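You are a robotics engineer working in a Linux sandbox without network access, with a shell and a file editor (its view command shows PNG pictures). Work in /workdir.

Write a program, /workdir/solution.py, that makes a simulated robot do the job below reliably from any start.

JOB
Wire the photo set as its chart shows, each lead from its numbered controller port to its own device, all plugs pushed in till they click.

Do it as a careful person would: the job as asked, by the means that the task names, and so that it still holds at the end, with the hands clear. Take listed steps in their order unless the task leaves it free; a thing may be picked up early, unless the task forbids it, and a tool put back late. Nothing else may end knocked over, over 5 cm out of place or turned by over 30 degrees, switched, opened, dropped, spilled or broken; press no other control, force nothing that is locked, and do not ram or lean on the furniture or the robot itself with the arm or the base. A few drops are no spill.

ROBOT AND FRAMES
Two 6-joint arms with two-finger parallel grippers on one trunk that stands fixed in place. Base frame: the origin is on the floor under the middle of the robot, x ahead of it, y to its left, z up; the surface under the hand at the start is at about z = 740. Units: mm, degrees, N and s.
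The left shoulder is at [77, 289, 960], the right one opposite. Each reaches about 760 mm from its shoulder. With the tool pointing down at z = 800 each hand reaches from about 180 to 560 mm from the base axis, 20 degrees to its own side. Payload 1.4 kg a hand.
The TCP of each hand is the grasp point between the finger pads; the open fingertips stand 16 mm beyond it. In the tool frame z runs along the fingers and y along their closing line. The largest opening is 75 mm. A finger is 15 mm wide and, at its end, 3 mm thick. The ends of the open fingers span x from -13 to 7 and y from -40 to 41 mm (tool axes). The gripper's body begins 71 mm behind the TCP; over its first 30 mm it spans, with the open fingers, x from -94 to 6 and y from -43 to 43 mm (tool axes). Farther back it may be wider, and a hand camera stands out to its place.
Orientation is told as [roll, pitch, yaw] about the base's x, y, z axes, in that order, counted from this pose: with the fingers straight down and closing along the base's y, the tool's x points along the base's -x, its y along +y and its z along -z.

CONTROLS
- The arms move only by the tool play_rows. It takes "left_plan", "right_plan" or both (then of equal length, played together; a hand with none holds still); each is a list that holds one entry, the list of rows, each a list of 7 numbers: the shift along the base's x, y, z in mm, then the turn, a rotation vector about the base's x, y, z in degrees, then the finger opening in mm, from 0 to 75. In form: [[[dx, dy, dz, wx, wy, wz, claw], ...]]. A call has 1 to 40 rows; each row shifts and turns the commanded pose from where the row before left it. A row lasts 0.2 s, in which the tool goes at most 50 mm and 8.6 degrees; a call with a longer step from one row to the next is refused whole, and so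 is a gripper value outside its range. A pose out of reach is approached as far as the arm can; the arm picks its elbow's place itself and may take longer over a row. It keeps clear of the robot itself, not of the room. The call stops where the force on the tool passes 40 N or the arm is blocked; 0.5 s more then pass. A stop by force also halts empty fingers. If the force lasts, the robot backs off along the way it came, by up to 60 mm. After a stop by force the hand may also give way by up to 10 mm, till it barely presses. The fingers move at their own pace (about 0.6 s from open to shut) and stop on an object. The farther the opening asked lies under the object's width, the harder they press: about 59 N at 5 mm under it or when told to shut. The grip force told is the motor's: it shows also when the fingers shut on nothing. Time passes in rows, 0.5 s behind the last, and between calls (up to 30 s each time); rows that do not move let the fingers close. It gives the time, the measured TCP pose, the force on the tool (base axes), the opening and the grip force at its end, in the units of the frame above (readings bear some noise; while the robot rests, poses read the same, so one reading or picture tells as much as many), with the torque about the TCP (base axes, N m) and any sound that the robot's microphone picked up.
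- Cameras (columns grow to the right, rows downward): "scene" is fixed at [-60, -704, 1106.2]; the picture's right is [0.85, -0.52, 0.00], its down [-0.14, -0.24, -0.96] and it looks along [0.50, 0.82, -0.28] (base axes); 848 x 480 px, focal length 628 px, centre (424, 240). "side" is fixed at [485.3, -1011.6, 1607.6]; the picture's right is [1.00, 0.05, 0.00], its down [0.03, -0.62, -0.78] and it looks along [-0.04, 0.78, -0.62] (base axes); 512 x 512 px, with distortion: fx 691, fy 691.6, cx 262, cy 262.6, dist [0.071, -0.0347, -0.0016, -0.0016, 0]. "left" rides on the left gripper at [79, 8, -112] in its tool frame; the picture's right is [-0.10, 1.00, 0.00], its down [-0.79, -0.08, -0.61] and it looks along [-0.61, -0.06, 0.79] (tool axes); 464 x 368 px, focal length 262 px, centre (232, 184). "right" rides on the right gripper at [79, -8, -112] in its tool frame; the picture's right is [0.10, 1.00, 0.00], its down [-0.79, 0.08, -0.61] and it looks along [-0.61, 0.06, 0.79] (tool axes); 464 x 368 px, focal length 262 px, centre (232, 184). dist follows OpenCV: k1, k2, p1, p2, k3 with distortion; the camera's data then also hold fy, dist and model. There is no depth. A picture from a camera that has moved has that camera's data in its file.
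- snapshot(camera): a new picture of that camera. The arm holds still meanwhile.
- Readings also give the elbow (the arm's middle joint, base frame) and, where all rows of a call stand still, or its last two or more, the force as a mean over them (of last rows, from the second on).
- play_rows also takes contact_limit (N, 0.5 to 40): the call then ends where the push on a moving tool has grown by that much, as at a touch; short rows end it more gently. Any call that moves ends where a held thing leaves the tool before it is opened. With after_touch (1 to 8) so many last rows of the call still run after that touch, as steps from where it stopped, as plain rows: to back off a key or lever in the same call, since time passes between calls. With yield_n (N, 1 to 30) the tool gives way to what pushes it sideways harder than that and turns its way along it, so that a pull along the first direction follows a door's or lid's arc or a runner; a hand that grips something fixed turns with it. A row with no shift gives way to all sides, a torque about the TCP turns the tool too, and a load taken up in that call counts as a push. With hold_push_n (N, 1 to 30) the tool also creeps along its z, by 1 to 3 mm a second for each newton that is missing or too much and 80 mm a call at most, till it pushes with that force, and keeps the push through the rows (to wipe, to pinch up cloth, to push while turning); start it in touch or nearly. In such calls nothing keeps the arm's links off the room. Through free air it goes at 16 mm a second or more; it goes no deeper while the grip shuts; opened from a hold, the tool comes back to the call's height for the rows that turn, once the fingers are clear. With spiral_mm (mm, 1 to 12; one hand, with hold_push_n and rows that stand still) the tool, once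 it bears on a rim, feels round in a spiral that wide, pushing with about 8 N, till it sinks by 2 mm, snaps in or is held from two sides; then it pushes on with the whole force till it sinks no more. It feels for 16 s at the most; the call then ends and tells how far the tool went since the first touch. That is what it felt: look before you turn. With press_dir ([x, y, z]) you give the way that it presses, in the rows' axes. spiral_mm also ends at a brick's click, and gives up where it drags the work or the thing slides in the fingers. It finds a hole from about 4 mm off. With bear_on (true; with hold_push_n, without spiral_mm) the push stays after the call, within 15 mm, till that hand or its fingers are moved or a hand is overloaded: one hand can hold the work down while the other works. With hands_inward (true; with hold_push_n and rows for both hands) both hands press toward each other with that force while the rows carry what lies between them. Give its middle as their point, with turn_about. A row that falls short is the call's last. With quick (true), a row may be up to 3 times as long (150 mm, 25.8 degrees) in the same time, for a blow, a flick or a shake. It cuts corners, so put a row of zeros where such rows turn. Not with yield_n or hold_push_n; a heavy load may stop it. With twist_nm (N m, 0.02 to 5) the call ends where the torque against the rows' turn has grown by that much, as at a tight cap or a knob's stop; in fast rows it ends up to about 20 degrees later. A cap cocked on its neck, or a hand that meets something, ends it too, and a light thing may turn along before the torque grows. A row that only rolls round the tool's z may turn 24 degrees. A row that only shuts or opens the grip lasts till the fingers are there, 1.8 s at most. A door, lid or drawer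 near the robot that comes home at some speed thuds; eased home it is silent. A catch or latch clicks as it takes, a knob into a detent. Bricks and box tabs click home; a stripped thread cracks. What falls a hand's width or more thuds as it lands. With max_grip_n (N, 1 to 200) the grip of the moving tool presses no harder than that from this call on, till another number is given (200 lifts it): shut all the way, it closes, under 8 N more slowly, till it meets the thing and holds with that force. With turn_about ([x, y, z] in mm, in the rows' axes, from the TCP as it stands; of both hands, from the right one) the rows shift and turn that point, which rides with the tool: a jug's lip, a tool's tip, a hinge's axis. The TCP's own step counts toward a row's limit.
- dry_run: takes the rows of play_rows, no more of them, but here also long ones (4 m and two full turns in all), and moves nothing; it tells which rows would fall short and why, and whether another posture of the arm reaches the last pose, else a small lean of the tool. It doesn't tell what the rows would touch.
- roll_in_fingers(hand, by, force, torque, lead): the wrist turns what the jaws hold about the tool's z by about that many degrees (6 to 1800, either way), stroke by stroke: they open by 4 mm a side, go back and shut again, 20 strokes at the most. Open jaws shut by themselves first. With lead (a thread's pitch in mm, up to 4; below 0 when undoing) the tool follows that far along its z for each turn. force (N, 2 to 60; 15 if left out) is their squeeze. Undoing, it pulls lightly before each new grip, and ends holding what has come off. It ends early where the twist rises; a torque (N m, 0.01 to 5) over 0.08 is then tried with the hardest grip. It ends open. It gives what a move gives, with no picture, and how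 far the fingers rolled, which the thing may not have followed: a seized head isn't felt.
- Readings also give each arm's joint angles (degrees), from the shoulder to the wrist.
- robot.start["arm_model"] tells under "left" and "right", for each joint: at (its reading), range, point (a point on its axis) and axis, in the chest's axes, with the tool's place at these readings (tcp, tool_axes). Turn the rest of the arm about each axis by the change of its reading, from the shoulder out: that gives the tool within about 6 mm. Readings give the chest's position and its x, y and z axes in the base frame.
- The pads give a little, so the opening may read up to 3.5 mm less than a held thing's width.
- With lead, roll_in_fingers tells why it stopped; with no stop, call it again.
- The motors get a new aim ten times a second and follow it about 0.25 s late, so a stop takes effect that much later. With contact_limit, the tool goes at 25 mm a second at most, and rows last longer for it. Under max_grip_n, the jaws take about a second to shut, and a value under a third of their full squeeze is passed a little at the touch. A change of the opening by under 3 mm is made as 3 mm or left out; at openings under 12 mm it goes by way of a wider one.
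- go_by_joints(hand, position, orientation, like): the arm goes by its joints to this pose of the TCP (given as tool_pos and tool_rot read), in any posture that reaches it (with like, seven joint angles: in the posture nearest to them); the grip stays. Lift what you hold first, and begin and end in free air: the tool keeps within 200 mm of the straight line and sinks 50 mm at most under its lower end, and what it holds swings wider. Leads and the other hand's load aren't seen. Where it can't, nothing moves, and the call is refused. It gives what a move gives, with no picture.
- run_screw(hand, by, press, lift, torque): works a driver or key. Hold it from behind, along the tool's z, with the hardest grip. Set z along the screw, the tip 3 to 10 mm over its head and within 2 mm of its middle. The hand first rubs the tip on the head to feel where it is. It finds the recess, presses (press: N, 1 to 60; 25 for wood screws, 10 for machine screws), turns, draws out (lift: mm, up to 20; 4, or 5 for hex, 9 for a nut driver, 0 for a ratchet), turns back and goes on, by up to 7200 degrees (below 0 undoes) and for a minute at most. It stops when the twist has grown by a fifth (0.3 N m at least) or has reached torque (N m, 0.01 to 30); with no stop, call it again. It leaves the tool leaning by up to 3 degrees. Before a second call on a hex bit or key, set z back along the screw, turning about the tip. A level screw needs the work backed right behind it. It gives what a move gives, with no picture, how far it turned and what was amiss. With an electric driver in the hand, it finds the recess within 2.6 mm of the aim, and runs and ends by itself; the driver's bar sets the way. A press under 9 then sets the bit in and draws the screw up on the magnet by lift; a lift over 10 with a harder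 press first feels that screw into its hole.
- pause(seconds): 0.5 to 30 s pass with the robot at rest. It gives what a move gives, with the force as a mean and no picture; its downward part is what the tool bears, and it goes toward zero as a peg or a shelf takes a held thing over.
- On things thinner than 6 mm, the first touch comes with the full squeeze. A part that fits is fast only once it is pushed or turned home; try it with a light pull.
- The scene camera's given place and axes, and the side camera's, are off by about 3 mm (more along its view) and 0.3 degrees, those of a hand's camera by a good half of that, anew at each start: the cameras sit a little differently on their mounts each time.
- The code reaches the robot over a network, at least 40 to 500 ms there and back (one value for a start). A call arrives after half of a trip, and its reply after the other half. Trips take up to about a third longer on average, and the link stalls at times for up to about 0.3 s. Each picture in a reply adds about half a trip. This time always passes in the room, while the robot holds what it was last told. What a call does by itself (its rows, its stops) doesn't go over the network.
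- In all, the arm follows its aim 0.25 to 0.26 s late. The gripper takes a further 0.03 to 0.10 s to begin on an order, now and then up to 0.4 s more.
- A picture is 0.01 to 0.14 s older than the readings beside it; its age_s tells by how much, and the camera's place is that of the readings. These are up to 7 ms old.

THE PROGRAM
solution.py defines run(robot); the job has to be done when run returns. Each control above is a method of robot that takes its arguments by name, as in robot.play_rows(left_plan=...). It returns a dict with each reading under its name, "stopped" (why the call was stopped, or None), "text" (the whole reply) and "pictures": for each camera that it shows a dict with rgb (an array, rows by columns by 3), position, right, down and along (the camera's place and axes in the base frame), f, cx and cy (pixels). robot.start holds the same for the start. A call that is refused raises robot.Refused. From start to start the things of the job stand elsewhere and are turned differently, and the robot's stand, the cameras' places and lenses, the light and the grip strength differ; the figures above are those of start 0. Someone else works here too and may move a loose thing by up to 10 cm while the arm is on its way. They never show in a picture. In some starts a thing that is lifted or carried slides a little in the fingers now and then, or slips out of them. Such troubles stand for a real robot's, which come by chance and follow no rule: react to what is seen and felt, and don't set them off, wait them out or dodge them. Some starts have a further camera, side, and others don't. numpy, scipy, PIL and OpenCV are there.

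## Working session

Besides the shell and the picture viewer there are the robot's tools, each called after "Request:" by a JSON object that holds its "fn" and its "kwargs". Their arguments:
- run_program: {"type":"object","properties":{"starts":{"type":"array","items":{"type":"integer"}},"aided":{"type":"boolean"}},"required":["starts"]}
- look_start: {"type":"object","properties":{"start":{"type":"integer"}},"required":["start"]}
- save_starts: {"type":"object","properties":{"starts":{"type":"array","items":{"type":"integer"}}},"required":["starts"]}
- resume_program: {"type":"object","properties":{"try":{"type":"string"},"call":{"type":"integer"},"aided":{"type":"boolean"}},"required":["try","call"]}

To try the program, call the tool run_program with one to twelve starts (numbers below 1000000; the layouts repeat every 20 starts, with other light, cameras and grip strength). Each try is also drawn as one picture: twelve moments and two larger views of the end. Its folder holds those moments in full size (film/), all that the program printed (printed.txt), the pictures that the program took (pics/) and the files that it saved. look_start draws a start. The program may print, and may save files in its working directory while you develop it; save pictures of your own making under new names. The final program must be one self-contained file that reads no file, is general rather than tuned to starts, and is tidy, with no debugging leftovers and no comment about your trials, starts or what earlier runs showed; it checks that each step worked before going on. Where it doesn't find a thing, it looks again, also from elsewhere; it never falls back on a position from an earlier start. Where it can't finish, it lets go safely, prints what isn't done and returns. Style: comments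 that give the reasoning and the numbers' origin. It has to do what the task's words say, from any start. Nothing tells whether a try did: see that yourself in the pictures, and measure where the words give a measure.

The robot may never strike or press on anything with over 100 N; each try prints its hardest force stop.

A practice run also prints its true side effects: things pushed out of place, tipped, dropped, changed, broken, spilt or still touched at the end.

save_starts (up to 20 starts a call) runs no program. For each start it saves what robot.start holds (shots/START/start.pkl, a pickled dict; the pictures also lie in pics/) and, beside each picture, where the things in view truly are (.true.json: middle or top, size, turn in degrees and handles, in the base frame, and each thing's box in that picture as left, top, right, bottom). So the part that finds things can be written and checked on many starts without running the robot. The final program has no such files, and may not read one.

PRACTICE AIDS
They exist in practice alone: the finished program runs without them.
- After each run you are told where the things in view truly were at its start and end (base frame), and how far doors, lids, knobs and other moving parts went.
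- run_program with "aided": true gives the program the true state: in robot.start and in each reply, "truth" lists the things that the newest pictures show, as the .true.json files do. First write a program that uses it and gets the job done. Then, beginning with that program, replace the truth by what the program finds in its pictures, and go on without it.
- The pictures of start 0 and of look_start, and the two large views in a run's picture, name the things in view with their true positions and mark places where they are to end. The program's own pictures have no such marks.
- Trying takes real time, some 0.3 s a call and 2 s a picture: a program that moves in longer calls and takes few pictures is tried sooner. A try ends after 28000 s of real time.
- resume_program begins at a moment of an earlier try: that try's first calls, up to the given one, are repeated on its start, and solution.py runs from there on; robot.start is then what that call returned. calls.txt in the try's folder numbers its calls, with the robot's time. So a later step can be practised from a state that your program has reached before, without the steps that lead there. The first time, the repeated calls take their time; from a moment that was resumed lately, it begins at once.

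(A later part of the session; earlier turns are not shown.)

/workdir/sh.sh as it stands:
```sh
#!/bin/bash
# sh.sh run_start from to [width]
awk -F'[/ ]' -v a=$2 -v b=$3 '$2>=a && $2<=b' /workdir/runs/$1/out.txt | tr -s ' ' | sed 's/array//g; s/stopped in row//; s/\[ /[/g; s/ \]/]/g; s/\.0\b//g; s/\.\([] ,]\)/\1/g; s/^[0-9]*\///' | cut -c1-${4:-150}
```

Request:
{"fn": "run_program", "kwargs": {"starts": [117,118,120,121,122,124,127,128,130,131,132,135], "aided": true}}

```text
start 117: the program ran to its end; ended at 840 s after 468 calls; force stops 1, the hardest at 40 N; side effects: none; picture: runs/020_start117/film.png
truly, at the start (base frame, mm): yellow lead middle [510.0, 227.0, 742.0]; yellow plug middle [454.0, 155.0, 746.0], turned 146.0 degrees; yellow plug middle [489.0, 132.0, 746.0], turned 146.0 degrees; red lead middle [436.0, 73.0, 742.0]; red plug middle [435.0, -60.0, 746.0], turned 166.0 degrees; red plug middle [476.0, -71.0, 746.0], turned 166.0 degrees; blue lead middle [307.0, -353.0, 742.0]; blue plug middle [313.0, -208.0, 746.0], turned -10.0 degrees; blue plug middle [354.0, -215.0, 746.0], turned -10.0 degrees; green lead middle [393.0, -110.0, 742.0]; green plug middle [369.0, 18.0, 746.0], turned -10.0 degrees; green plug middle [410.0, 11.0, 746.0], turned -10.0 degrees; white lead middle [499.0, -277.0, 743.0]; white plug middle [468.0, -184.0, 746.0], turned 6.0 degrees; white plug middle [510.0, -180.0, 746.0], turned 6.0 degrees
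truly, at the end (base frame, mm): yellow lead middle [438.0, 105.0, 756.0]; yellow plug middle [527.0, 50.0, 770.0], turned -90.0 degrees; yellow plug middle [527.0, 170.0, 770.0], turned -89.0 degrees; red lead middle [409.0, 157.0, 750.0]; red plug middle [527.0, 10.0, 770.0], turned -91.0 degrees; red plug middle [527.0, 315.0, 770.0], turned -89.0 degrees; blue lead middle [421.0, -202.0, 754.0]; blue plug middle [527.0, -30.0, 770.0], turned -90.0 degrees; blue plug middle [527.0, -385.0, 770.0], turned -89.0 degrees; green lead middle [432.0, -203.0, 773.0]; green plug middle [529.0, -70.0, 770.0], turned -90.0 degrees; green plug middle [529.0, -285.0, 770.0], turned -90.0 degrees; white lead middle [436.0, -159.0, 757.0]; white plug middle [529.0, -110.0, 770.0], turned -90.0 degrees; white plug middle [529.0, -190.0, 770.0], turned -90.0 degrees; chalk pack middle [435.0, -605.0, 749.0], turned 7.0 degrees
white lead, port 5: home
white lead, timer: home
green lead, port 4: home
green lead, camera: home
yellow lead, port 1: home
yellow lead, turntable: home
red lead, port 2: home
red lead, back light: home
blue lead, port 3: home
blue lead, main light: home

start 118: the program ran to its end; ended at 1112 s after 595 calls; force stops 3, the hardest at 40 N; side effects: none; picture: runs/020_start118/film.png
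truly, at the start (base frame, mm): yellow lead middle [500.0, 117.0, 743.0]; yellow plug middle [431.0, 52.0, 746.0], turned 143.0 degrees; yellow plug middle [465.0, 27.0, 746.0], turned 143.0 degrees; red lead middle [387.0, 166.0, 742.0]; red plug middle [345.0, 27.0, 746.0], turned 171.0 degrees; red plug middle [387.0, 20.0, 746.0], turned 171.0 degrees; blue lead middle [341.0, -341.0, 742.0]; blue plug middle [315.0, -198.0, 746.0], turned 2.0 degrees; blue plug middle [357.0, -197.0, 746.0], turned 2.0 degrees; green lead middle [432.0, -202.0, 742.0]; green plug middle [424.0, -74.0, 746.0], turned -6.0 degrees; green plug middle [466.0, -78.0, 746.0], turned -6.0 degrees; white lead middle [494.0, -399.0, 743.0]; white plug middle [429.0, -326.0, 746.0], turned 29.0 degrees; white plug middle [466.0, -305.0, 746.0], turned 29.0 degrees
truly, at the end (base frame, mm): yellow lead middle [476.0, -35.0, 763.0]; yellow plug middle [526.0, -50.0, 770.0], turned -90.0 degrees; yellow plug middle [525.0, 69.0, 770.0], turned -88.0 degrees; red lead middle [407.0, 59.0, 752.0]; red plug middle [527.0, -90.0, 770.0], turned -90.0 degrees; red plug middle [527.0, 215.0, 770.0], turned -90.0 degrees; blue lead middle [419.0, -307.0, 756.0]; blue plug middle [527.0, -130.0, 770.0], turned -90.0 degrees; blue plug middle [527.0, -485.0, 770.0], turned -90.0 degrees; green lead middle [425.0, -283.0, 752.0]; green plug middle [528.0, -170.0, 770.0], turned -90.0 degrees; green plug middle [528.0, -385.0, 770.0], turned -90.0 degrees; white lead middle [435.0, -256.0, 756.0]; white plug middle [528.0, -210.0, 770.0], turned -90.0 degrees; white plug middle [529.0, -290.0, 770.0], turned -90.0 degrees; chalk pack middle [435.0, -705.0, 749.0], turned 7.0 degrees
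white lead, port 5: home
white lead, timer: home
green lead, port 4: home
green lead, camera: home
yellow lead, port 1: home
yellow lead, turntable: home
red lead, port 2: home
red lead, back light: home
blue lead, port 3: home
blue lead, main light: home

start 120: the program ran to its end; ended at 725 s after 396 calls; force stops 0; side effects: none; picture: runs/020_start120/film.png
truly, at the start (base frame, mm): yellow lead middle [488.0, 286.0, 743.0]; yellow plug middle [459.0, 195.0, 746.0], turned 174.0 degrees; yellow plug middle [501.0, 191.0, 746.0], turned 176.0 degrees; red lead middle [421.0, 270.0, 743.0]; red plug middle [344.0, 143.0, 746.0], turned 156.0 degrees; red plug middle [386.0, 133.0, 746.0], turned 164.0 degrees; blue lead middle [310.0, -267.0, 743.0]; blue plug middle [299.0, -121.0, 746.0], turned -3.0 degrees; blue plug middle [341.0, -126.0, 746.0], turned -9.0 degrees; green lead middle [432.0, -121.0, 742.0]; green plug middle [348.0, -24.0, 746.0], turned 32.0 degrees; green plug middle [384.0, -2.0, 746.0], turned 32.0 degrees; white lead middle [354.0, -303.0, 743.0]; white plug middle [390.0, -214.0, 746.0], turned -32.0 degrees; white plug middle [424.0, -233.0, 746.0], turned -33.0 degrees; chalk pack middle [435.0, -605.0, 749.0], turned 7.0 degrees
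truly, at the end (base frame, mm): yellow lead middle [441.0, 129.0, 756.0]; yellow plug middle [526.0, 51.0, 770.0], turned -93.0 degrees; yellow plug middle [527.0, 170.0, 770.0], turned -90.0 degrees; red lead middle [407.0, 164.0, 750.0]; red plug middle [525.0, 10.0, 770.0], turned -90.0 degrees; red plug middle [527.0, 315.0, 770.0], turned -89.0 degrees; blue lead middle [469.0, -202.0, 758.0]; blue plug middle [525.0, -30.0, 770.0], turned 90.0 degrees; blue plug middle [525.0, -385.0, 770.0], turned -90.0 degrees; green lead middle [496.0, -174.0, 765.0]; green plug middle [529.0, -70.0, 770.0], turned 90.0 degrees; green plug middle [529.0, -285.0, 770.0], turned -90.0 degrees; white lead middle [435.0, -143.0, 756.0]; white plug middle [528.0, -110.0, 770.0], turned -90.0 degrees; white plug middle [529.0, -190.0, 770.0], turned -90.0 degrees; chalk pack middle [435.0, -605.0, 749.0], turned 7.0 degrees
white lead, port 5: home
white lead, timer: home
green lead, port 4: home
green lead, camera: home
yellow lead, port 1: home
yellow lead, turntable: home
red lead, port 2: home
red lead, back light: home
blue lead, port 3: home
blue lead, main light: home

start 121: the program ran to its end; ended at 712 s after 372 calls; force stops 0; side effects: none; picture: runs/020_start121/film.png
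truly, at the start (base frame, mm): yellow lead middle [349.0, 310.0, 743.0]; yellow plug middle [353.0, 214.0, 746.0], turned -164.0 degrees; yellow plug middle [394.0, 226.0, 746.0], turned -164.0 degrees; red lead middle [278.0, 110.0, 742.0]; red plug middle [279.0, -36.0, 746.0], turned -171.0 degrees; red plug middle [320.0, -30.0, 746.0], turned -171.0 degrees; blue lead middle [303.0, -246.0, 742.0]; blue plug middle [268.0, -105.0, 746.0], turned 6.0 degrees; blue plug middle [309.0, -101.0, 746.0], turned 6.0 degrees; green lead middle [383.0, -66.0, 742.0]; green plug middle [407.0, 60.0, 746.0], turned -20.0 degrees; green plug middle [446.0, 45.0, 746.0], turned -20.0 degrees; white lead middle [459.0, -368.0, 742.0]; white plug middle [415.0, -281.0, 746.0], turned 16.0 degrees; white plug middle [456.0, -269.0, 746.0], turned 16.0 degrees
truly, at the end (base frame, mm): yellow lead middle [388.0, 110.0, 756.0]; yellow plug middle [477.0, 50.0, 770.0], turned -90.0 degrees; yellow plug middle [477.0, 170.0, 771.0], turned -89.0 degrees; red lead middle [357.0, 162.0, 751.0]; red plug middle [476.0, 10.0, 770.0], turned -90.0 degrees; red plug middle [476.0, 315.0, 770.0], turned -89.0 degrees; blue lead middle [369.0, -208.0, 756.0]; blue plug middle [476.0, -30.0, 771.0], turned -89.0 degrees; blue plug middle [477.0, -385.0, 770.0], turned -90.0 degrees; green lead middle [377.0, -175.0, 753.0]; green plug middle [479.0, -70.0, 770.0], turned -90.0 degrees; green plug middle [479.0, -285.0, 770.0], turned -90.0 degrees; white lead middle [384.0, -153.0, 756.0]; white plug middle [478.0, -110.0, 770.0], turned -90.0 degrees; white plug middle [478.0, -190.0, 770.0], turned -90.0 degrees; chalk pack middle [385.0, -605.0, 749.0], turned 7.0 degrees
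white lead, port 5: home
white lead, timer: home
green lead, port 4: home
green lead, camera: home
yellow lead, port 1: home
yellow lead, turntable: home
red lead, port 2: home
red lead, back light: home
blue lead, port 3: home
blue lead, main light: home

start 122: the program ran to its end; ended at 879 s after 387 calls; force stops 0; side effects: none; picture: runs/020_start122/film.png
truly, at the start (base frame, mm): yellow lead middle [432.0, 326.0, 743.0]; yellow plug middle [456.0, 233.0, 746.0], turned -153.0 degrees; yellow plug middle [494.0, 253.0, 746.0], turned -153.0 degrees; red lead middle [301.0, 218.0, 742.0]; red plug middle [304.0, 72.0, 746.0], turned -171.0 degrees; red plug middle [345.0, 79.0, 746.0], turned -171.0 degrees; blue lead middle [422.0, -188.0, 742.0]; blue plug middle [431.0, -51.0, 746.0], turned 3.0 degrees; blue plug middle [473.0, -48.0, 746.0], turned 3.0 degrees; green lead middle [501.0, 6.0, 742.0]; green plug middle [466.0, 129.0, 746.0], turned 7.0 degrees; green plug middle [508.0, 134.0, 746.0], turned 7.0 degrees; white lead middle [446.0, -385.0, 743.0]; white plug middle [459.0, -288.0, 746.0], turned -20.0 degrees; white plug middle [498.0, -302.0, 746.0], turned -20.0 degrees
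truly, at the end (base frame, mm): yellow lead middle [437.0, 109.0, 758.0]; yellow plug middle [527.0, 50.0, 770.0], turned -91.0 degrees; yellow plug middle [526.0, 170.0, 771.0], turned -89.0 degrees; red lead middle [408.0, 163.0, 751.0]; red plug middle [526.0, 10.0, 770.0], turned -90.0 degrees; red plug middle [527.0, 315.0, 770.0], turned -89.0 degrees; blue lead middle [432.0, -201.0, 753.0]; blue plug middle [527.0, -30.0, 771.0], turned -90.0 degrees; blue plug middle [527.0, -385.0, 770.0], turned -90.0 degrees; green lead middle [493.0, -182.0, 764.0]; green plug middle [528.0, -70.0, 770.0], turned 90.0 degrees; green plug middle [528.0, -285.0, 770.0], turned -90.0 degrees; white lead middle [435.0, -152.0, 756.0]; white plug middle [529.0, -110.0, 770.0], turned -90.0 degrees; white plug middle [528.0, -190.0, 770.0], turned -90.0 degrees; chalk pack middle [435.0, -605.0, 749.0], turned 7.0 degrees
white lead, port 5: home
white lead, timer: home
green lead, port 4: home
green lead, camera: home
yellow lead, port 1: home
yellow lead, turntable: home
red lead, port 2: home
red lead, back light: home
blue lead, port 3: home
blue lead, main light: home

start 124: the program ran to its end; ended at 699 s after 394 calls; force stops 0; side effects: none; picture: runs/020_start124/film.png
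truly, at the start (base frame, mm): yellow lead middle [448.0, 385.0, 743.0]; yellow plug middle [415.0, 295.0, 746.0], turned 172.0 degrees; yellow plug middle [456.0, 290.0, 746.0], turned 172.0 degrees; red lead middle [310.0, 300.0, 742.0]; red plug middle [283.0, 157.0, 746.0], turned 178.0 degrees; red plug middle [325.0, 156.0, 746.0], turned 178.0 degrees; blue lead middle [234.0, -224.0, 741.0]; blue plug middle [286.0, -88.0, 746.0], turned -29.0 degrees; blue plug middle [322.0, -109.0, 746.0], turned -29.0 degrees; green lead middle [393.0, -106.0, 742.0]; green plug middle [363.0, -39.0, 746.0], turned 25.0 degrees; green plug middle [401.0, -21.0, 746.0], turned 25.0 degrees; white lead middle [386.0, -273.0, 743.0]; white plug middle [384.0, -175.0, 746.0], turned -11.0 degrees; white plug middle [425.0, -183.0, 746.0], turned -11.0 degrees
truly, at the end (base frame, mm): yellow lead middle [388.0, 159.0, 756.0]; yellow plug middle [477.0, 100.0, 770.0], turned -91.0 degrees; yellow plug middle [477.0, 220.0, 770.0], turned -90.0 degrees; red lead middle [358.0, 212.0, 751.0]; red plug middle [477.0, 60.0, 770.0], turned -90.0 degrees; red plug middle [477.0, 365.0, 770.0], turned -90.0 degrees; blue lead middle [369.0, -157.0, 751.0]; blue plug middle [477.0, 20.0, 769.0], turned -90.0 degrees; blue plug middle [477.0, -335.0, 770.0], turned -90.0 degrees; green lead middle [421.0, -111.0, 754.0]; green plug middle [479.0, -20.0, 770.0], turned -90.0 degrees; green plug middle [479.0, -235.0, 770.0], turned -90.0 degrees; white lead middle [437.0, -146.0, 769.0]; white plug middle [479.0, -60.0, 770.0], turned -90.0 degrees; white plug middle [479.0, -140.0, 770.0], turned -90.0 degrees; chalk pack middle [385.0, -555.0, 749.0], turned 7.0 degrees
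white lead, port 5: home
white lead, timer: home
green lead, port 4: home
green lead, camera: home
yellow lead, port 1: home
yellow lead, turntable: home
red lead, port 2: home
red lead, back light: home
blue lead, port 3: home
blue lead, main light: home

start 127: the program ran to its end; ended at 689 s after 387 calls; force stops 0; side effects: none; picture: runs/020_start127/film.png
truly, at the start (base frame, mm): yellow lead middle [406.0, 389.0, 743.0]; yellow plug middle [383.0, 296.0, 746.0], turned 179.0 degrees; yellow plug middle [425.0, 295.0, 746.0], turned 179.0 degrees; red lead middle [305.0, 258.0, 742.0]; red plug middle [332.0, 115.0, 746.0], turned -161.0 degrees; red plug middle [372.0, 129.0, 746.0], turned -161.0 degrees; blue lead middle [306.0, -139.0, 742.0]; blue plug middle [306.0, 6.0, 746.0], turned -8.0 degrees; blue plug middle [347.0, 1.0, 746.0], turned -8.0 degrees; green lead middle [438.0, -37.0, 742.0]; green plug middle [429.0, 91.0, 746.0], turned -5.0 degrees; green plug middle [471.0, 87.0, 746.0], turned -5.0 degrees; white lead middle [382.0, -264.0, 743.0]; white plug middle [403.0, -169.0, 746.0], turned -24.0 degrees; white plug middle [442.0, -186.0, 746.0], turned -24.0 degrees
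truly, at the end (base frame, mm): yellow lead middle [437.0, 211.0, 757.0]; yellow plug middle [526.0, 150.0, 770.0], turned -91.0 degrees; yellow plug middle [526.0, 270.0, 771.0], turned -90.0 degrees; red lead middle [407.0, 262.0, 751.0]; red plug middle [527.0, 110.0, 770.0], turned -90.0 degrees; red plug middle [527.0, 415.0, 770.0], turned -90.0 degrees; blue lead middle [418.0, -107.0, 755.0]; blue plug middle [527.0, 69.0, 770.0], turned -87.0 degrees; blue plug middle [526.0, -285.0, 770.0], turned -91.0 degrees; green lead middle [423.0, -80.0, 751.0]; green plug middle [529.0, 30.0, 770.0], turned -90.0 degrees; green plug middle [529.0, -185.0, 770.0], turned -90.0 degrees; white lead middle [435.0, -58.0, 756.0]; white plug middle [529.0, -10.0, 770.0], turned -90.0 degrees; white plug middle [528.0, -90.0, 770.0], turned -90.0 degrees; chalk pack middle [435.0, -505.0, 749.0], turned 7.0 degrees
white lead, port 5: home
white lead, timer: home
green lead, port 4: home
green lead, camera: home
yellow lead, port 1: home
yellow lead, turntable: home
red lead, port 2: home
red lead, back light: home
blue lead, port 3: home
blue lead, main light: home

start 128: the program ran to its end; ended at 753 s after 374 calls; force stops 0; side effects: none; picture: runs/020_start128/film.png
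truly, at the start (base frame, mm): yellow lead middle [358.0, 346.0, 743.0]; yellow plug middle [370.0, 251.0, 746.0], turned -160.0 degrees; yellow plug middle [410.0, 265.0, 746.0], turned -160.0 degrees; red lead middle [304.0, 243.0, 742.0]; red plug middle [284.0, 105.0, 746.0], turned 168.0 degrees; red plug middle [325.0, 96.0, 746.0], turned 168.0 degrees; blue lead middle [259.0, -125.0, 742.0]; blue plug middle [250.0, 20.0, 746.0], turned -5.0 degrees; blue plug middle [292.0, 17.0, 746.0], turned -5.0 degrees; green lead middle [401.0, -82.0, 742.0]; green plug middle [382.0, 31.0, 746.0], turned 22.0 degrees; green plug middle [421.0, 46.0, 746.0], turned 22.0 degrees; white lead middle [465.0, -228.0, 742.0]; white plug middle [419.0, -152.0, 746.0], turned 34.0 degrees; white plug middle [454.0, -128.0, 746.0], turned 34.0 degrees
truly, at the end (base frame, mm): yellow lead middle [388.0, 210.0, 757.0]; yellow plug middle [477.0, 150.0, 770.0], turned -90.0 degrees; yellow plug middle [477.0, 270.0, 771.0], turned -89.0 degrees; red lead middle [358.0, 258.0, 750.0]; red plug middle [477.0, 110.0, 770.0], turned -90.0 degrees; red plug middle [477.0, 415.0, 770.0], turned -90.0 degrees; blue lead middle [368.0, -106.0, 752.0]; blue plug middle [477.0, 70.0, 770.0], turned -89.0 degrees; blue plug middle [475.0, -285.0, 770.0], turned -91.0 degrees; green lead middle [397.0, -89.0, 755.0]; green plug middle [477.0, -185.0, 770.0], turned -90.0 degrees; green plug middle [479.0, 30.0, 770.0], turned -90.0 degrees; white lead middle [417.0, -79.0, 769.0]; white plug middle [479.0, -10.0, 770.0], turned -90.0 degrees; white plug middle [479.0, -90.0, 770.0], turned -90.0 degrees; chalk pack middle [385.0, -505.0, 749.0], turned 7.0 degrees
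white lead, port 5: home
white lead, timer: home
green lead, port 4: home
green lead, camera: home
yellow lead, port 1: home
yellow lead, turntable: home
red lead, port 2: home
red lead, back light: home
blue lead, port 3: home
blue lead, main light: home

start 130: the program ran to its end; ended at 701 s after 374 calls; force stops 0; side effects: none; picture: runs/020_start130/film.png
truly, at the start (base frame, mm): yellow lead middle [502.0, 314.0, 742.0]; yellow plug middle [451.0, 234.0, 746.0], turned 158.0 degrees; yellow plug middle [489.0, 218.0, 746.0], turned 158.0 degrees; red lead middle [387.0, 139.0, 742.0]; red plug middle [331.0, 14.0, 746.0], turned 148.0 degrees; red plug middle [367.0, -8.0, 746.0], turned 148.0 degrees; blue lead middle [280.0, -256.0, 741.0]; blue plug middle [307.0, -113.0, 746.0], turned -19.0 degrees; blue plug middle [347.0, -127.0, 746.0], turned -19.0 degrees; green lead middle [485.0, -9.0, 742.0]; green plug middle [456.0, 116.0, 746.0], turned 4.0 degrees; green plug middle [497.0, 119.0, 746.0], turned 4.0 degrees; white lead middle [438.0, -325.0, 743.0]; white plug middle [452.0, -228.0, 746.0], turned -21.0 degrees; white plug middle [492.0, -243.0, 746.0], turned -21.0 degrees
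truly, at the end (base frame, mm): yellow lead middle [438.0, 115.0, 758.0]; yellow plug middle [527.0, 50.0, 770.0], turned -91.0 degrees; yellow plug middle [527.0, 170.0, 770.0], turned -90.0 degrees; red lead middle [408.0, 158.0, 750.0]; red plug middle [527.0, 10.0, 770.0], turned -90.0 degrees; red plug middle [527.0, 315.0, 770.0], turned -89.0 degrees; blue lead middle [419.0, -206.0, 754.0]; blue plug middle [527.0, -30.0, 770.0], turned -90.0 degrees; blue plug middle [526.0, -385.0, 770.0], turned -90.0 degrees; green lead middle [421.0, -176.0, 750.0]; green plug middle [529.0, -70.0, 770.0], turned -90.0 degrees; green plug middle [529.0, -285.0, 770.0], turned -90.0 degrees; white lead middle [435.0, -154.0, 756.0]; white plug middle [529.0, -110.0, 770.0], turned -90.0 degrees; white plug middle [529.0, -190.0, 770.0], turned -90.0 degrees; chalk pack middle [435.0, -605.0, 749.0], turned 7.0 degrees
white lead, port 5: home
white lead, timer: home
green lead, port 4: home
green lead, camera: home
yellow lead, port 1: home
yellow lead, turntable: home
red lead, port 2: home
red lead, back light: home
blue lead, port 3: home
blue lead, main light: home

start 131: the program ran to its end; ended at 722 s after 354 calls; force stops 0; side effects: none; picture: runs/020_start131/film.png
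truly, at the start (base frame, mm): yellow lead middle [494.0, 196.0, 743.0]; yellow plug middle [474.0, 102.0, 746.0], turned -179.0 degrees; yellow plug middle [516.0, 102.0, 746.0], turned -179.0 degrees; red lead middle [389.0, 190.0, 742.0]; red plug middle [325.0, 59.0, 746.0], turned 162.0 degrees; red plug middle [364.0, 46.0, 746.0], turned 162.0 degrees; blue lead middle [313.0, -420.0, 742.0]; blue plug middle [314.0, -275.0, 746.0], turned -8.0 degrees; blue plug middle [355.0, -281.0, 746.0], turned -8.0 degrees; green lead middle [506.0, -195.0, 742.0]; green plug middle [468.0, -72.0, 746.0], turned 8.0 degrees; green plug middle [510.0, -67.0, 746.0], turned 8.0 degrees; white lead middle [429.0, -450.0, 743.0]; white plug middle [392.0, -358.0, 746.0], turned 10.0 degrees; white plug middle [434.0, -351.0, 746.0], turned 10.0 degrees
truly, at the end (base frame, mm): yellow lead middle [437.0, 10.0, 756.0]; yellow plug middle [527.0, -50.0, 770.0], turned -90.0 degrees; yellow plug middle [526.0, 70.0, 770.0], turned -89.0 degrees; red lead middle [407.0, 62.0, 750.0]; red plug middle [526.0, -90.0, 769.0], turned -92.0 degrees; red plug middle [527.0, 215.0, 770.0], turned -89.0 degrees; blue lead middle [419.0, -306.0, 753.0]; blue plug middle [527.0, -130.0, 770.0], turned -90.0 degrees; blue plug middle [526.0, -485.0, 770.0], turned -90.0 degrees; green lead middle [465.0, -274.0, 758.0]; green plug middle [528.0, -170.0, 770.0], turned -90.0 degrees; green plug middle [529.0, -385.0, 770.0], turned -91.0 degrees; white lead middle [446.0, -278.0, 759.0]; white plug middle [528.0, -211.0, 770.0], turned -89.0 degrees; white plug middle [529.0, -290.0, 770.0], turned -90.0 degrees; chalk pack middle [435.0, -705.0, 749.0], turned 7.0 degrees
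white lead, port 5: home
white lead, timer: home
green lead, port 4: home
green lead, camera: home
yellow lead, port 1: home
yellow lead, turntable: home
red lead, port 2: home
red lead, back light: home
blue lead, port 3: home
blue lead, main light: home

start 132: the program ran to its end; ended at 737 s after 395 calls; force stops 0; side effects: none; picture: runs/020_start132/film.png
truly, at the start (base frame, mm): yellow lead middle [442.0, 329.0, 743.0]; yellow plug middle [451.0, 233.0, 746.0], turned -162.0 degrees; yellow plug middle [490.0, 246.0, 746.0], turned -162.0 degrees; red lead middle [265.0, 301.0, 733.0]; red plug middle [297.0, 159.0, 746.0], turned -157.0 degrees; red plug middle [335.0, 176.0, 746.0], turned -157.0 degrees; blue lead middle [295.0, -76.0, 742.0]; blue plug middle [311.0, 69.0, 746.0], turned -14.0 degrees; blue plug middle [352.0, 58.0, 746.0], turned -14.0 degrees; green lead middle [459.0, -56.0, 742.0]; green plug middle [445.0, 29.0, 746.0], turned 27.0 degrees; green plug middle [483.0, 49.0, 746.0], turned 27.0 degrees; white lead middle [358.0, -204.0, 743.0]; white plug middle [396.0, -114.0, 746.0], turned -35.0 degrees; white plug middle [431.0, -138.0, 746.0], turned -35.0 degrees
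truly, at the end (base frame, mm): yellow lead middle [437.0, 209.0, 756.0]; yellow plug middle [527.0, 150.0, 770.0], turned -90.0 degrees; yellow plug middle [527.0, 270.0, 770.0], turned -90.0 degrees; red lead middle [408.0, 264.0, 750.0]; red plug middle [527.0, 110.0, 770.0], turned -89.0 degrees; red plug middle [526.0, 415.0, 769.0], turned -87.0 degrees; blue lead middle [419.0, -106.0, 754.0]; blue plug middle [527.0, 70.0, 770.0], turned -90.0 degrees; blue plug middle [526.0, -285.0, 770.0], turned -90.0 degrees; green lead middle [506.0, -62.0, 765.0]; green plug middle [528.0, 30.0, 770.0], turned -90.0 degrees; green plug middle [528.0, -185.0, 770.0], turned -90.0 degrees; white lead middle [437.0, -47.0, 754.0]; white plug middle [529.0, -10.0, 770.0], turned -90.0 degrees; white plug middle [529.0, -90.0, 770.0], turned -90.0 degrees; chalk pack middle [435.0, -505.0, 749.0], turned 7.0 degrees
white lead, port 5: home
white lead, timer: home
green lead, port 4: home
green lead, camera: home
yellow lead, port 1: home
yellow lead, turntable: home
red lead, port 2: home
red lead, back light: home
blue lead, port 3: home
blue lead, main light: home

start 135: the program ran to its end; ended at 604 s after 356 calls; force stops 0; side effects: none; picture: runs/020_start135/film.png
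truly, at the start (base frame, mm): yellow lead middle [335.0, 248.0, 743.0]; yellow plug middle [350.0, 154.0, 746.0], turned -160.0 degrees; yellow plug middle [385.0, 167.0, 746.0], turned -160.0 degrees; red lead middle [310.0, 175.0, 743.0]; red plug middle [277.0, 39.0, 746.0], turned -180.0 degrees; red plug middle [318.0, 24.0, 746.0], turned 174.0 degrees; blue lead middle [252.0, -301.0, 742.0]; blue plug middle [240.0, -156.0, 746.0], turned -3.0 degrees; blue plug middle [282.0, -158.0, 746.0], turned -3.0 degrees; green lead middle [370.0, -139.0, 742.0]; green plug middle [357.0, -11.0, 746.0], turned -3.0 degrees; green plug middle [399.0, -14.0, 746.0], turned -3.0 degrees; white lead middle [436.0, -419.0, 743.0]; white plug middle [421.0, -322.0, 746.0], turned -4.0 degrees; white plug middle [463.0, -324.0, 746.0], turned -4.0 degrees
truly, at the end (base frame, mm): yellow lead middle [439.0, 161.0, 771.0]; yellow plug middle [477.0, 50.0, 770.0], turned -92.0 degrees; yellow plug middle [477.0, 170.0, 770.0], turned -91.0 degrees; red lead middle [387.0, 163.0, 757.0]; red plug middle [477.0, 10.0, 770.0], turned -90.0 degrees; red plug middle [477.0, 315.0, 770.0], turned -89.0 degrees; blue lead middle [369.0, -207.0, 755.0]; blue plug middle [477.0, -30.0, 771.0], turned -90.0 degrees; blue plug middle [476.0, -385.0, 770.0], turned -90.0 degrees; green lead middle [371.0, -180.0, 751.0]; green plug middle [478.0, -70.0, 770.0], turned -90.0 degrees; green plug middle [479.0, -285.0, 770.0], turned -90.0 degrees; white lead middle [385.0, -156.0, 756.0]; white plug middle [479.0, -110.0, 770.0], turned -90.0 degrees; white plug middle [479.0, -190.0, 770.0], turned -90.0 degrees; chalk pack middle [385.0, -605.0, 749.0], turned 7.0 degrees
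white lead, port 5: home
white lead, timer: home
green lead, port 4: home
green lead, camera: home
yellow lead, port 1: home
yellow lead, turntable: home
red lead, port 2: home
red lead, back light: home
blue lead, port 3: home
blue lead, main light: home
```

```bash
cd /workdir; mkdir -p old/src_020; cp src/*.py old/src_020/; python summ.py runs/020*/out.txt | sed 's/ ([-0-9.,]*)//g; s/runs.020_//; s/G1[01]\.[0-9]//g; s/f[12] c //g' | cut -c1-330; grep -cE "SNAG" runs/020*/out.txt | tr '\n' ' '
```

```text
start117/out.txt 
R: T~7p12 =w-p5:T@51 | T~7p20 =w-tr:T@81 | T~7p16 =g-ca:T@115 | T~1p20 =g-p4:T@144 |
L: T~1p^^^p^^^p^^^p^^^p^^^p^^^p^^^p =y-p1:F@224 | T~1p23 =y-p1:T@254 | T~5p16 =y-te:T@281 | T~1p16 =r-bt:T@309 | T~6p20 =r-p2:T@343 | T~1p16 =b-p3:T@371 | G9.2  Ft STOP@404 Ft Ft Ft =b-mt:F@415 | T~1p20 =b-mt:T@442 |
start118/out.txt 
R: f3 c RL@30  T~9p23 =w-p5:T@79 | T~5p16 =w-tr:T@108 | T~5p12 =g-ca:T@139 | T~9p16 =g-p4:T@174 | Ft
L: f2 c^5 T~2p~2p~2p12 =y-p1:T@221 | f1 f1 c^5 T~2p16 =y-te:T@248 | T~1p12 =r-bt:T@276 | f1 f0 f1 f0 f0 f0 c  Ft Ft Ft Ft =r-p2:F@328 |  Ft Ft Ft =r-p2:F@362 | T~1T~2p~2p~11ppp STOP@412p STOP@413p STOP@414pT~4pp STOP@430p =r-p2:F@440 | p HUNG@456 T~1p~1p12 =r-p2:T@477 | f0 T~1p12 =r-bt:T@505 | T~2p12 =b-mt:T@535 | T~8p16 =b-p3:T
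start120/out.txt 
R: T~2p~5p20 =w-p5:T@59 | T~9p20 =w-tr:T@94 | T~7p20 =g-ca:T@131 | T~6p~3p20 =g-p4:T@172 |
L: T~1p23 =y-p1:T@216 | T~1p23 =y-te:T@241 | T~1p12 =r-bt:T@269 | T~2p16 =r-p2:T@297 | T~3p20 =b-mt:T@331 | T~2p~2p~2p16 =b-p3:T@367 | LOOSE@386 
start121/out.txt 
R: T~6p12 =w-p5:T@56 | T~7p16 =w-tr:T@86 | T~5p12 =g-ca:T@116 | T~5p16 =g-p4:T@147 |
L: T~1p^^^p^^^p23 =y-p1:T@197 | f1 c^5 T~2p16 =y-te:T@224 | T~1p^^p12 =r-bt:T@253 | T~1p20 =r-p2:T@281 | T~1p16 =b-mt:T@311 | T~5p^^^p20 =b-p3:T@347 |
start122/out.txt 
R: T~7p16 =w-p5:T@59 | T~7p23 =w-tr:T@93 | T~6p20 =g-ca:T@127 | T~5p20 =g-p4:T@160 |
L: f2 c^5 T~1p^^^p^^^p26 =y-p1:T@210 | T~3p26 =y-te:T@241 | T~1p20 =r-bt:T@270 | T~1p^^^p23 =r-p2:T@303 | T~2p12 =b-mt:T@332 | T~1p16 =b-p3:T@359 |
start124/out.txt 
R: T~2p~8T~2p~4p16 =w-p5:T@75 | f1 c^5 T~5p16 =w-tr:T@103 | T~7p23 =g-ca:T@140 | T~1p16 =g-p4:T@170 |
L: T~1p16 =y-p1:T@212 | f1 c^5 T~3p23 =y-te:T@241 | T~3p^^p28 =r-bt:T@277 | T~2p12 =r-p2:T@304 | T~1p^^^p23 =b-mt:T@338 | T~2p~2p16 =b-p3:T@369 |
start127/out.txt 
R: T~2p~2p~2p~5T~2p~2p~2p~3p12 =w-p5:T@81 | T~5p20 =w-tr:T@111 | T~9p16 =g-ca:T@147 | T~1p12 =g-p4:T@173 |
L: f2 c^5 T~2p12 =y-p1:T@216 | f1 c^5 T~3p20 =y-te:T@244 | T~1p16 =r-bt:T@271 | T~1p12 =r-p2:T@297 | T~3p16 =b-mt:T@328 | T~2p~2p~2p16 =b-p3:T@362 |
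start128/out.txt 
R: T~2p~2p~2p20 =w-p5:T@61 | T~7p12 =w-tr:T@89 | T~7p16 =g-ca:T@124 | T~2p~2p~2p12 =g-p4:T@158 |
L: T~2p16 =y-p1:T@201 | f1 c^5 T~4p16 =y-te:T@229 | T~1p12 =r-bt:T@257 | T~2p16 =r-p2:T@286 | T~1p16 =b-mt:T@315 | T~2p~2p~2p16 =b-p3:T@349 |
start130/out.txt 
R: T~7p12 =w-p5:T@57 | T~7p16 =w-tr:T@88 | T~7p16 =g-ca:T@122 | T~7p16 =g-p4:T@155 |
L: T~1p20 =y-p1:T@199 | f1 c^5 T~2p16 =y-te:T@225 | T~1p20 =r-bt:T@256 | T~2p16 =r-p2:T@285 | T~3p16 =b-mt:T@315 | T~4p~3p12 =b-p3:T@349 |
start131/out.txt 
R: f3 c T~7p20 =w-p5:T@60 | T~5p16 =w-tr:T@89 | T~7p12 =g-ca:T@121 | T~1p16 =g-p4:T@148 | Ft
L: T~1p16 =y-p1:T@187 | f1 c^5 T~1p12 =y-te:T@211 | T~1p20 =r-bt:T@241 | T~1p20 =r-p2:T@270 | T~2p12 =b-mt:T@299 | T~1p20 =b-p3:T@327 | LOOSE@344 
start132/out.txt 
R: T~1p16 =w-p5:T@53 | T~6p16 =w-tr:T@84 | T~9p12 =g-ca:T@119 | RL@124  f2 c!^-15 T~2p~2p~2ppT~4p~3p16 =g-p4:T@191 |
L: T~2p20 =y-p1:T@235 | f1 c^5 T~1p16 =y-te:T@259 | T~1p12 =r-bt:T@285 | T~1p20 =r-p2:T@313 | T~1p12 =b-mt:T@341 | T~1p12 =b-p3:T@367 | LOOSE@377 
start135/out.txt 
R: T~7p16 =w-p5:T@56 | T~7p16 =w-tr:T@88 | T~7p12 =g-ca:T@121 | T~1p12 =g-p4:T@147 |
L: T~2p16 =y-p1:T@190 | T~4p20 =y-te:T@218 | T~1p16 =r-bt:T@247 | T~2p16 =r-p2:T@276 | f2 LOOSE@282  c T~1p12 =b-mt:T@304 | T~1p16 =b-p3:T@331 |
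runs/020_start117/out.txt:4 runs/020_start118/out.txt:7 runs/020_start120/out.txt:0 runs/020_start121/out.txt:0 runs/020_start122/out.txt:0 runs/020_start124/out.txt:0 runs/020_start127/out.txt:0 runs/020_start128/out.txt:0 runs/020_start130/out.txt:0 runs/020_start131/out.txt:0 runs/020_start132/out.txt:0 runs/020_start135/out.txt:0 
```

```bash
cd /workdir; python - <<'E'
import re,glob
for f in sorted(glob.glob('runs/018*/out.txt')):
    snap={}; last=None; fin={}
    for l in open(f):
        if ' PUSH' in l:
            m=re.findall(r'\[([^\]]*)\]',l); last=(l.split()[2],'snap' in l,m[-1].split()[0])
        if 'RESULT' in l and 'True' in l: snap[' '.join(l.split()[3:-1])]=last
        if 'SEATED' in l:
            w=l.split('[')[0].split(); fin[' '.join(w[3:-2])]=-13-float(l.split('[')[1].split()[0])
    print(f[9:17],' '.join(f"{n[0]+n[-1]}:{v[0]}{'s' if v[1] else '-'}{float(v[2]):.0f}>{fin.get(n,99):.0f}" for n,v in snap.items()))
E
```

```text
start103 p5:16s0>0 tr:16s0>0 ca:20s-0>0 p4:20s0>0 mt:20s1>1 p3:16s0>0 p1:16s0>0 te:16s0>0 bt:20s1>1 p2:16s0>0
start105 p5:20s1>1 tr:16s0>0 ca:16s1>1 p4:12s0>0 mt:16s2>2 p3:16s0>0 p1:16s0>0 te:20s1>1 bt:12s0>0 p2:12s0>0
start106 p5:20s0>0 tr:12s2>2 ca:20s1>1 p4:20s1>1 p3:16s0>0 mt:12s1>1 p1:12s0>0 te:26s0>0 bt:20s0>0 p2:12s0>0
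start109 p5:20s0>0 tr:20s0>0 ca:16s0>0 p4:16s-4>-4 mt:20s1>1 p3:20s0>0 p1:20s1>1 te:20s0>0 bt:23s0>0 p2:20s0>0
start111 p5:20s1>1 tr:20s0>0 ca:12s0>0 p4:20s0>0 mt:20s1>1 p3:16s0>0 p1:16s0>0 te:16s0>0 bt:20s0>0 p2:16s0>1
start113 p5:16s0>0 tr:20s0>0 ca:30--0>1 p4:12s-3>-4 mt:16s1>1 p3:12s0>0 p1:16s0>0 te:20s0>0 bt:26s0>0 p2:16s0>0
start114 p5:16s0>0 tr:16s0>0 ca:12s1>0 p4:20s0>0 mt:20s1>1 p3:12s1>1 p1:16s0>0 te:20s0>0 bt:20s0>0 p2:16s0>0
start117 p5:12s0>0 tr:16s1>1 ca:16s-0>0 p4:20s0>0 p3:16s0>1 mt:16s2>2 p1:12s2>1 te:16s0>0 bt:16s0>0 p2:20s0>0
start118 p5:12s1>1 tr:23s1>1 ca:16s-0>0 p4:16s0>0 mt:12s0>0 p3:16s0>0 p1:16s0>1 te:20s1>1 bt:12s0>0 p2:30-6>7
start119 p5:12s0>0 tr:16s0>0 ca:16s0>0 p4:12s1>1 mt:16s1>1 p3:20s1>1 p1:12s0>0 te:23s0>0 bt:20s0>0 p2:16s0>0
```

```bash
cd /workdir; ./sh.sh 020_start118 274 478 150 | grep -vE " look |SWEEP|^[0-9]* move"
```

```text
276 RESULT red back light True
278 travel left [-194.7 167.6 125 -80 0 0] 0 28.45 miss [-1.2 -0.5 -2.1 -0.2 -0.6 0] 
279 found red [([-154, 150], -100, 0.51, ([-153, 150, 6, -99, 0]))]
280 travel left [-225 160 195 0 0 3] 0 54 miss [-1.3 0.7 1.5 -0.6 0.4 0.1] 
281 found red []
282 travel left [-225 330 195 0 0 3] 0 54 miss [5.4 -1.8 2.4 0.1 -0.5 1] 
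283 found red [([-153, 151], -98, 0.43, ([-153, 150, 6, -99, 0]))]
284 travel left [-120 210 125 -80 0 0] 0 54 miss [-0.4 2 1.8 0 0 -0.4] 
285 found red []
286 travel left [-120 82 125 -80 0 24] 0 54 miss [-2.3 -0.2 0.9 -0.2 -0 0.2] 
287 found red []
288 travel left [-120 410 125 -80 0 0] 0 50.15 miss [1.9 2.9 3.2 0.1 0 0] 
289 found red []
290 travel left [-153.7 150.4 40.8 -100.5 0 35] 0 54 miss [-2.6 1.1 -0.2 -0.2 -0.1 -0.2] 
291 close red [-153.2 150.8 5.8] -99.83 0 0.62 [-153 150 6 -99 0]
295 GRIP 11 52.5 [-152 151.1 7.6 -99.8 0.1 34.9]
297 held red 1.5 34.9 0.79 0.79 [-3.4 0.9 3.2 -0.1 0 34.5]
303 SNAG [-3 -35.4 12.9] [-53.8 71 43.8 3.4 -9.1 33.7]
304 travel left [-57 35.6 56.6 0 -15 34.9] 0 30 miss [3.6 41.7 -13.9 4.1 7.2 -0.9] FAILED
312 travel left [-153.2 150.8 60.8 -99.8 0 35] 0 7.57 miss [3.7 2.2 -0.9 -0.8 1.1 -0.3] 
314 SNAG [-34.8 -24.1 80.4] [-116.9 175.2 140.3 -96.7 4.8 50.5]
315 travel left [-153.2 150.8 220 -99.8 0 65] 0 54 miss [48.5 25.1 -83.2 3.5 7.9 -15.9] FAILED
318 SNAG [-0.9 -27.6 29.9] [-101.7 155.6 136.2 -59.9 4.9 48.8]
319 travel left [-100 40 220 0 0 65] 0 54 miss [2 120.4 -85.7 -58.7 5.9 -16.9] FAILED
324 SNAG [-16.2 -42.1 -1.4] [-83.9 82.1 32.6 4.1 6.6 36.9]
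325 travel left [-100 40 30.8 0 0 35] 0 38.57 miss [18.4 48.3 3.5 5.2 8 2.8] FAILED
328 RESULT red port 2 False
330 travel left [-100 122 125 -80 0 24] 0 54 miss [-0.8 -2.9 0.8 0 0.2 0.4] 
331 found red [([-88, 96], -57, 0.59, ([-88, 96, 6, -57, 0]))]
332 travel left [-88.5 96 40.8 -57.3 0 35] 0 36.8 miss [-1.2 0.6 -3.8 0 -0.1 -0.6] 
333 close red [-89.3 96.4 5.8] -57.83 0 0.81 [-88 96 6 -57 0]
337 GRIP 11 47.9 [-90.1 97.7 7.5 -57.2 -0.2 34.8]
339 held red 1.5 34.83 0.62 0.89 [-4.4 1 4 0 1 35]
343 SNAG [-6.7 -32.6 12.6] [-50.1 68.2 44.2 2.7 -10.5 34]
344 travel left [-57 35.6 56.6 0 -15 34.8] 0 30 miss [7.5 39.2 -13.9 3.5 5.9 -0.7] FAILED
349 travel left [-89.3 96.4 60.8 -57.8 0 35] 0 8.32 miss [-1.1 -0.6 1.1 -1 0.2 0.3] 
351 SNAG [5.5 -34.1 76.4] [-104.1 130.8 143.7 -53.1 -0.5 52.4]
352 travel left [-100 96.4 220 -57.8 0 65] 0 54 miss [-4.4 40 -82.7 5.5 -0.1 -13.8] FAILED
354 SNAG [1.2 -26.9 25.8] [-103.9 134.6 135.9 -34.8 3 50.1]
355 travel left [-100 40 220 0 0 65] 0 54 miss [-2.5 99.4 -86.1 -33.8 3.8 -15.5] FAILED
359 travel left [-100 40 30.8 0 0 35] 0 40.75 miss [11 32.2 0 3.3 5 0.6] 
362 RESULT red port 2 False
364 travel left [-100 122 125 -80 0 24] 0 54 miss [1.3 -2.9 1.3 0.2 0.5 0.5] 
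365 found red [([-92, 64], -63, 0.82, ([-92, 67, 9, -64, -2]))]
366 travel left [-91.7 63.7 40.8 -63.2 0 35] 0 37.46 miss [-2.4 1.4 -4.4 -0.1 -0.1 -0.4] 
367 close red [-90.3 63.6 5.8] -64.33 0 0.57 [-92 67 9 -64 -2]
371 GRIP 10.4 50.2 [-90.6 60.4 9.5 -63.7 -0.7 35.3]
373 held red 1.5 35.29 1 1 [3.8 0.8 -3.8 -0.6 -2 34]
377 travel left [-57 35.6 56.6 0 -15 35.3] 0 30.01 miss [2.8 22.1 -10.8 1.8 3.6 -0.5] 
378 held red 1.5 35.29 1 1 [3.7 -0 -3 -0.3 -1 35]
381 TOUCH port 2 -15 [2.6 8.8 11.6]
385 travel left [-57 35.6 56.6 0 -15 35.3] 0 21.9 miss [2.1 19.1 -6 2.3 3.4 0.1] 
386 held red 1.5 35.29 1 1 [3 -0.1 -2.7 -0.3 -1 35.3]
389 TOUCH port 2 -15 [2 6.3 11.4]
392 PUSH 7 [2.4 4.2 9.5] [0.5 0.7 -0.2] [-4.9, 3.5, -2.1] 10.4 
395 PUSH 7 [2.2 3.7 7.6] [0.8 1.1 -0.6] [8.1, -6.7, -4] 10.4 
407 PUSH 7 [6.2 -1 0.9] [1 0.4 -0] [5.1, -2.2, -6.7] 10.4 
408 PUSH 12 [9.8 2.3 -0.4] [1.2 0.5 -0.3] [-0.6, -1.5, -8.4] 10.4 
409 PUSH 16 [10.8 2.6 -0.4] [1.4 0.5 -0.2] [1.7, -5.1, -5.5] 10.4 
410 PUSH 20 [11.3 2.4 -0.5] [1.6 0.5 0.3] [-5.6, 2.8, -6.8] 10.4 
411 PUSH 23 [11.4 2.2 -0.5] [1.9 0.9 0.2] [-8.3, 5.6, -6.5] 10.4 
412 STOPPED  11 (left hand): the force on the tool passed its limit at 40 N (the reading [6.1, -5.1, 2.6]
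412 PUSH 26 [17.4 1.9 5.4] [-1.2 0.6 2.2] [6.1, -5.1, 2.6] 10.4 
413 STOPPED  14 (left hand): the force on the tool passed its limit at 40 N (the reading [-0.4, -1, 1]
413 PUSH 28 [18.2 5.1 3.6] [-0.6 2.6 2.2] [-0.4, -1, 1] 10.4 
414 STOPPED  11 (left hand): the arm was blocked; the commanded pose is now the measured [-7.9, 6.7, -3.2]
414 PUSH 30 [17.4 7.2 3.2] [1.4 0.9 5.2] [-7.9, 6.7, -3.2] 10.4 
417 travel left [-57 35.6 56.6 0 -15 35.3] 0 8.04 miss [-5.3 11 4.2 -0.2 3.3 0.5] 
418 held red 1.5 35.29 1 1 [3.4 0.2 -3.3 -0.8 -2 35.7]
421 TOUCH port 2 -15 [2.1 -5.1 15.1]
426 PUSH 7 [3.7 -3.5 8.6] [0.4 0.7 -0.8] [2.3, -3.4, -2.2] 10.4 
427 PUSH 12 [4 -1.2 6] [0.9 0.9 -1.4] [-10.6, 5.8, -2.9] 10.4 
428 PUSH 16 [4.1 -0.5 7.1] [1.2 1.2 -1.6] [-3.4, -2, -3] 10.4 
429 PUSH 20 [4.2 -0.2 7.5] [1.2 1.1 -1.7] [-7.1, 2.9, -2.1] 10.4 
430 STOPPED  10 (left hand): the force on the tool passed its limit at 40 N (the reading [6.9, -5.9, -0.9]
430 PUSH 23 [13.1 2.7 10.4] [-1 1.8 -0.1] [6.9, -5.9, -0.9] 10.4 
436 travel left [-90.3 63.6 30.8 -64.3 0 35] 0 12.91 miss [-0.9 -5.2 1.9 -1.2 0.1 0.7] 
440 RESULT red port 2 False
441 travel left [-35 331.7 49 0 35 39] 0 13.33 miss [2.4 -2.7 -0.8 0.4 -0.7 0.4] 
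446 GRIP 11 47.7 [-8 346.1 28.3 0.2 34.9 39.6]
447 PUSH -6 [8.7 -1.1 3.6] [-0.3 -0.7 -0] [4.5, 2.5, 2.2] 11 
448 PUSH -11 [-31.7 10.2 -9.2] [-8.5 3.3 -12.5] pop [1.9, -0.7, 2.1] 11 
456 travel left [-100 403 605 0 0 80] 0 15.9 miss [5.5 -2 -9.6 -0.2 0.1 -1.7] 
456 HUNG [-94.5 401 595.4 -0.2 0.1 78.3]
465 travel left [-57 35.3 54.1 0 -10 39] 0 36.1 miss [-0.2 -1.3 2 0.3 -0.6 0.2] 
466 held red 4 39 1 1 [1.9 0.1 -4.3 -0 0 39.3]
469 TOUCH port 2 -10 [4 -5.9 17.4]
471 PUSH 7 [3.7 -5.8 -5.1] [-0.4 -0.3 -1.6] [-3.4, -3.2, -3.3] 11 
473 PUSH 7 [8.6 -0.2 1.4] [0 -1 -0.7] [-4.2, -0.8, -4.4] 11 
474 PUSH 12 [12.3 0.3 0.3] [0 -0.8 -0.9] snap [-3.4, -3.3, -5] 11 
477 RESULT red port 2 True
```

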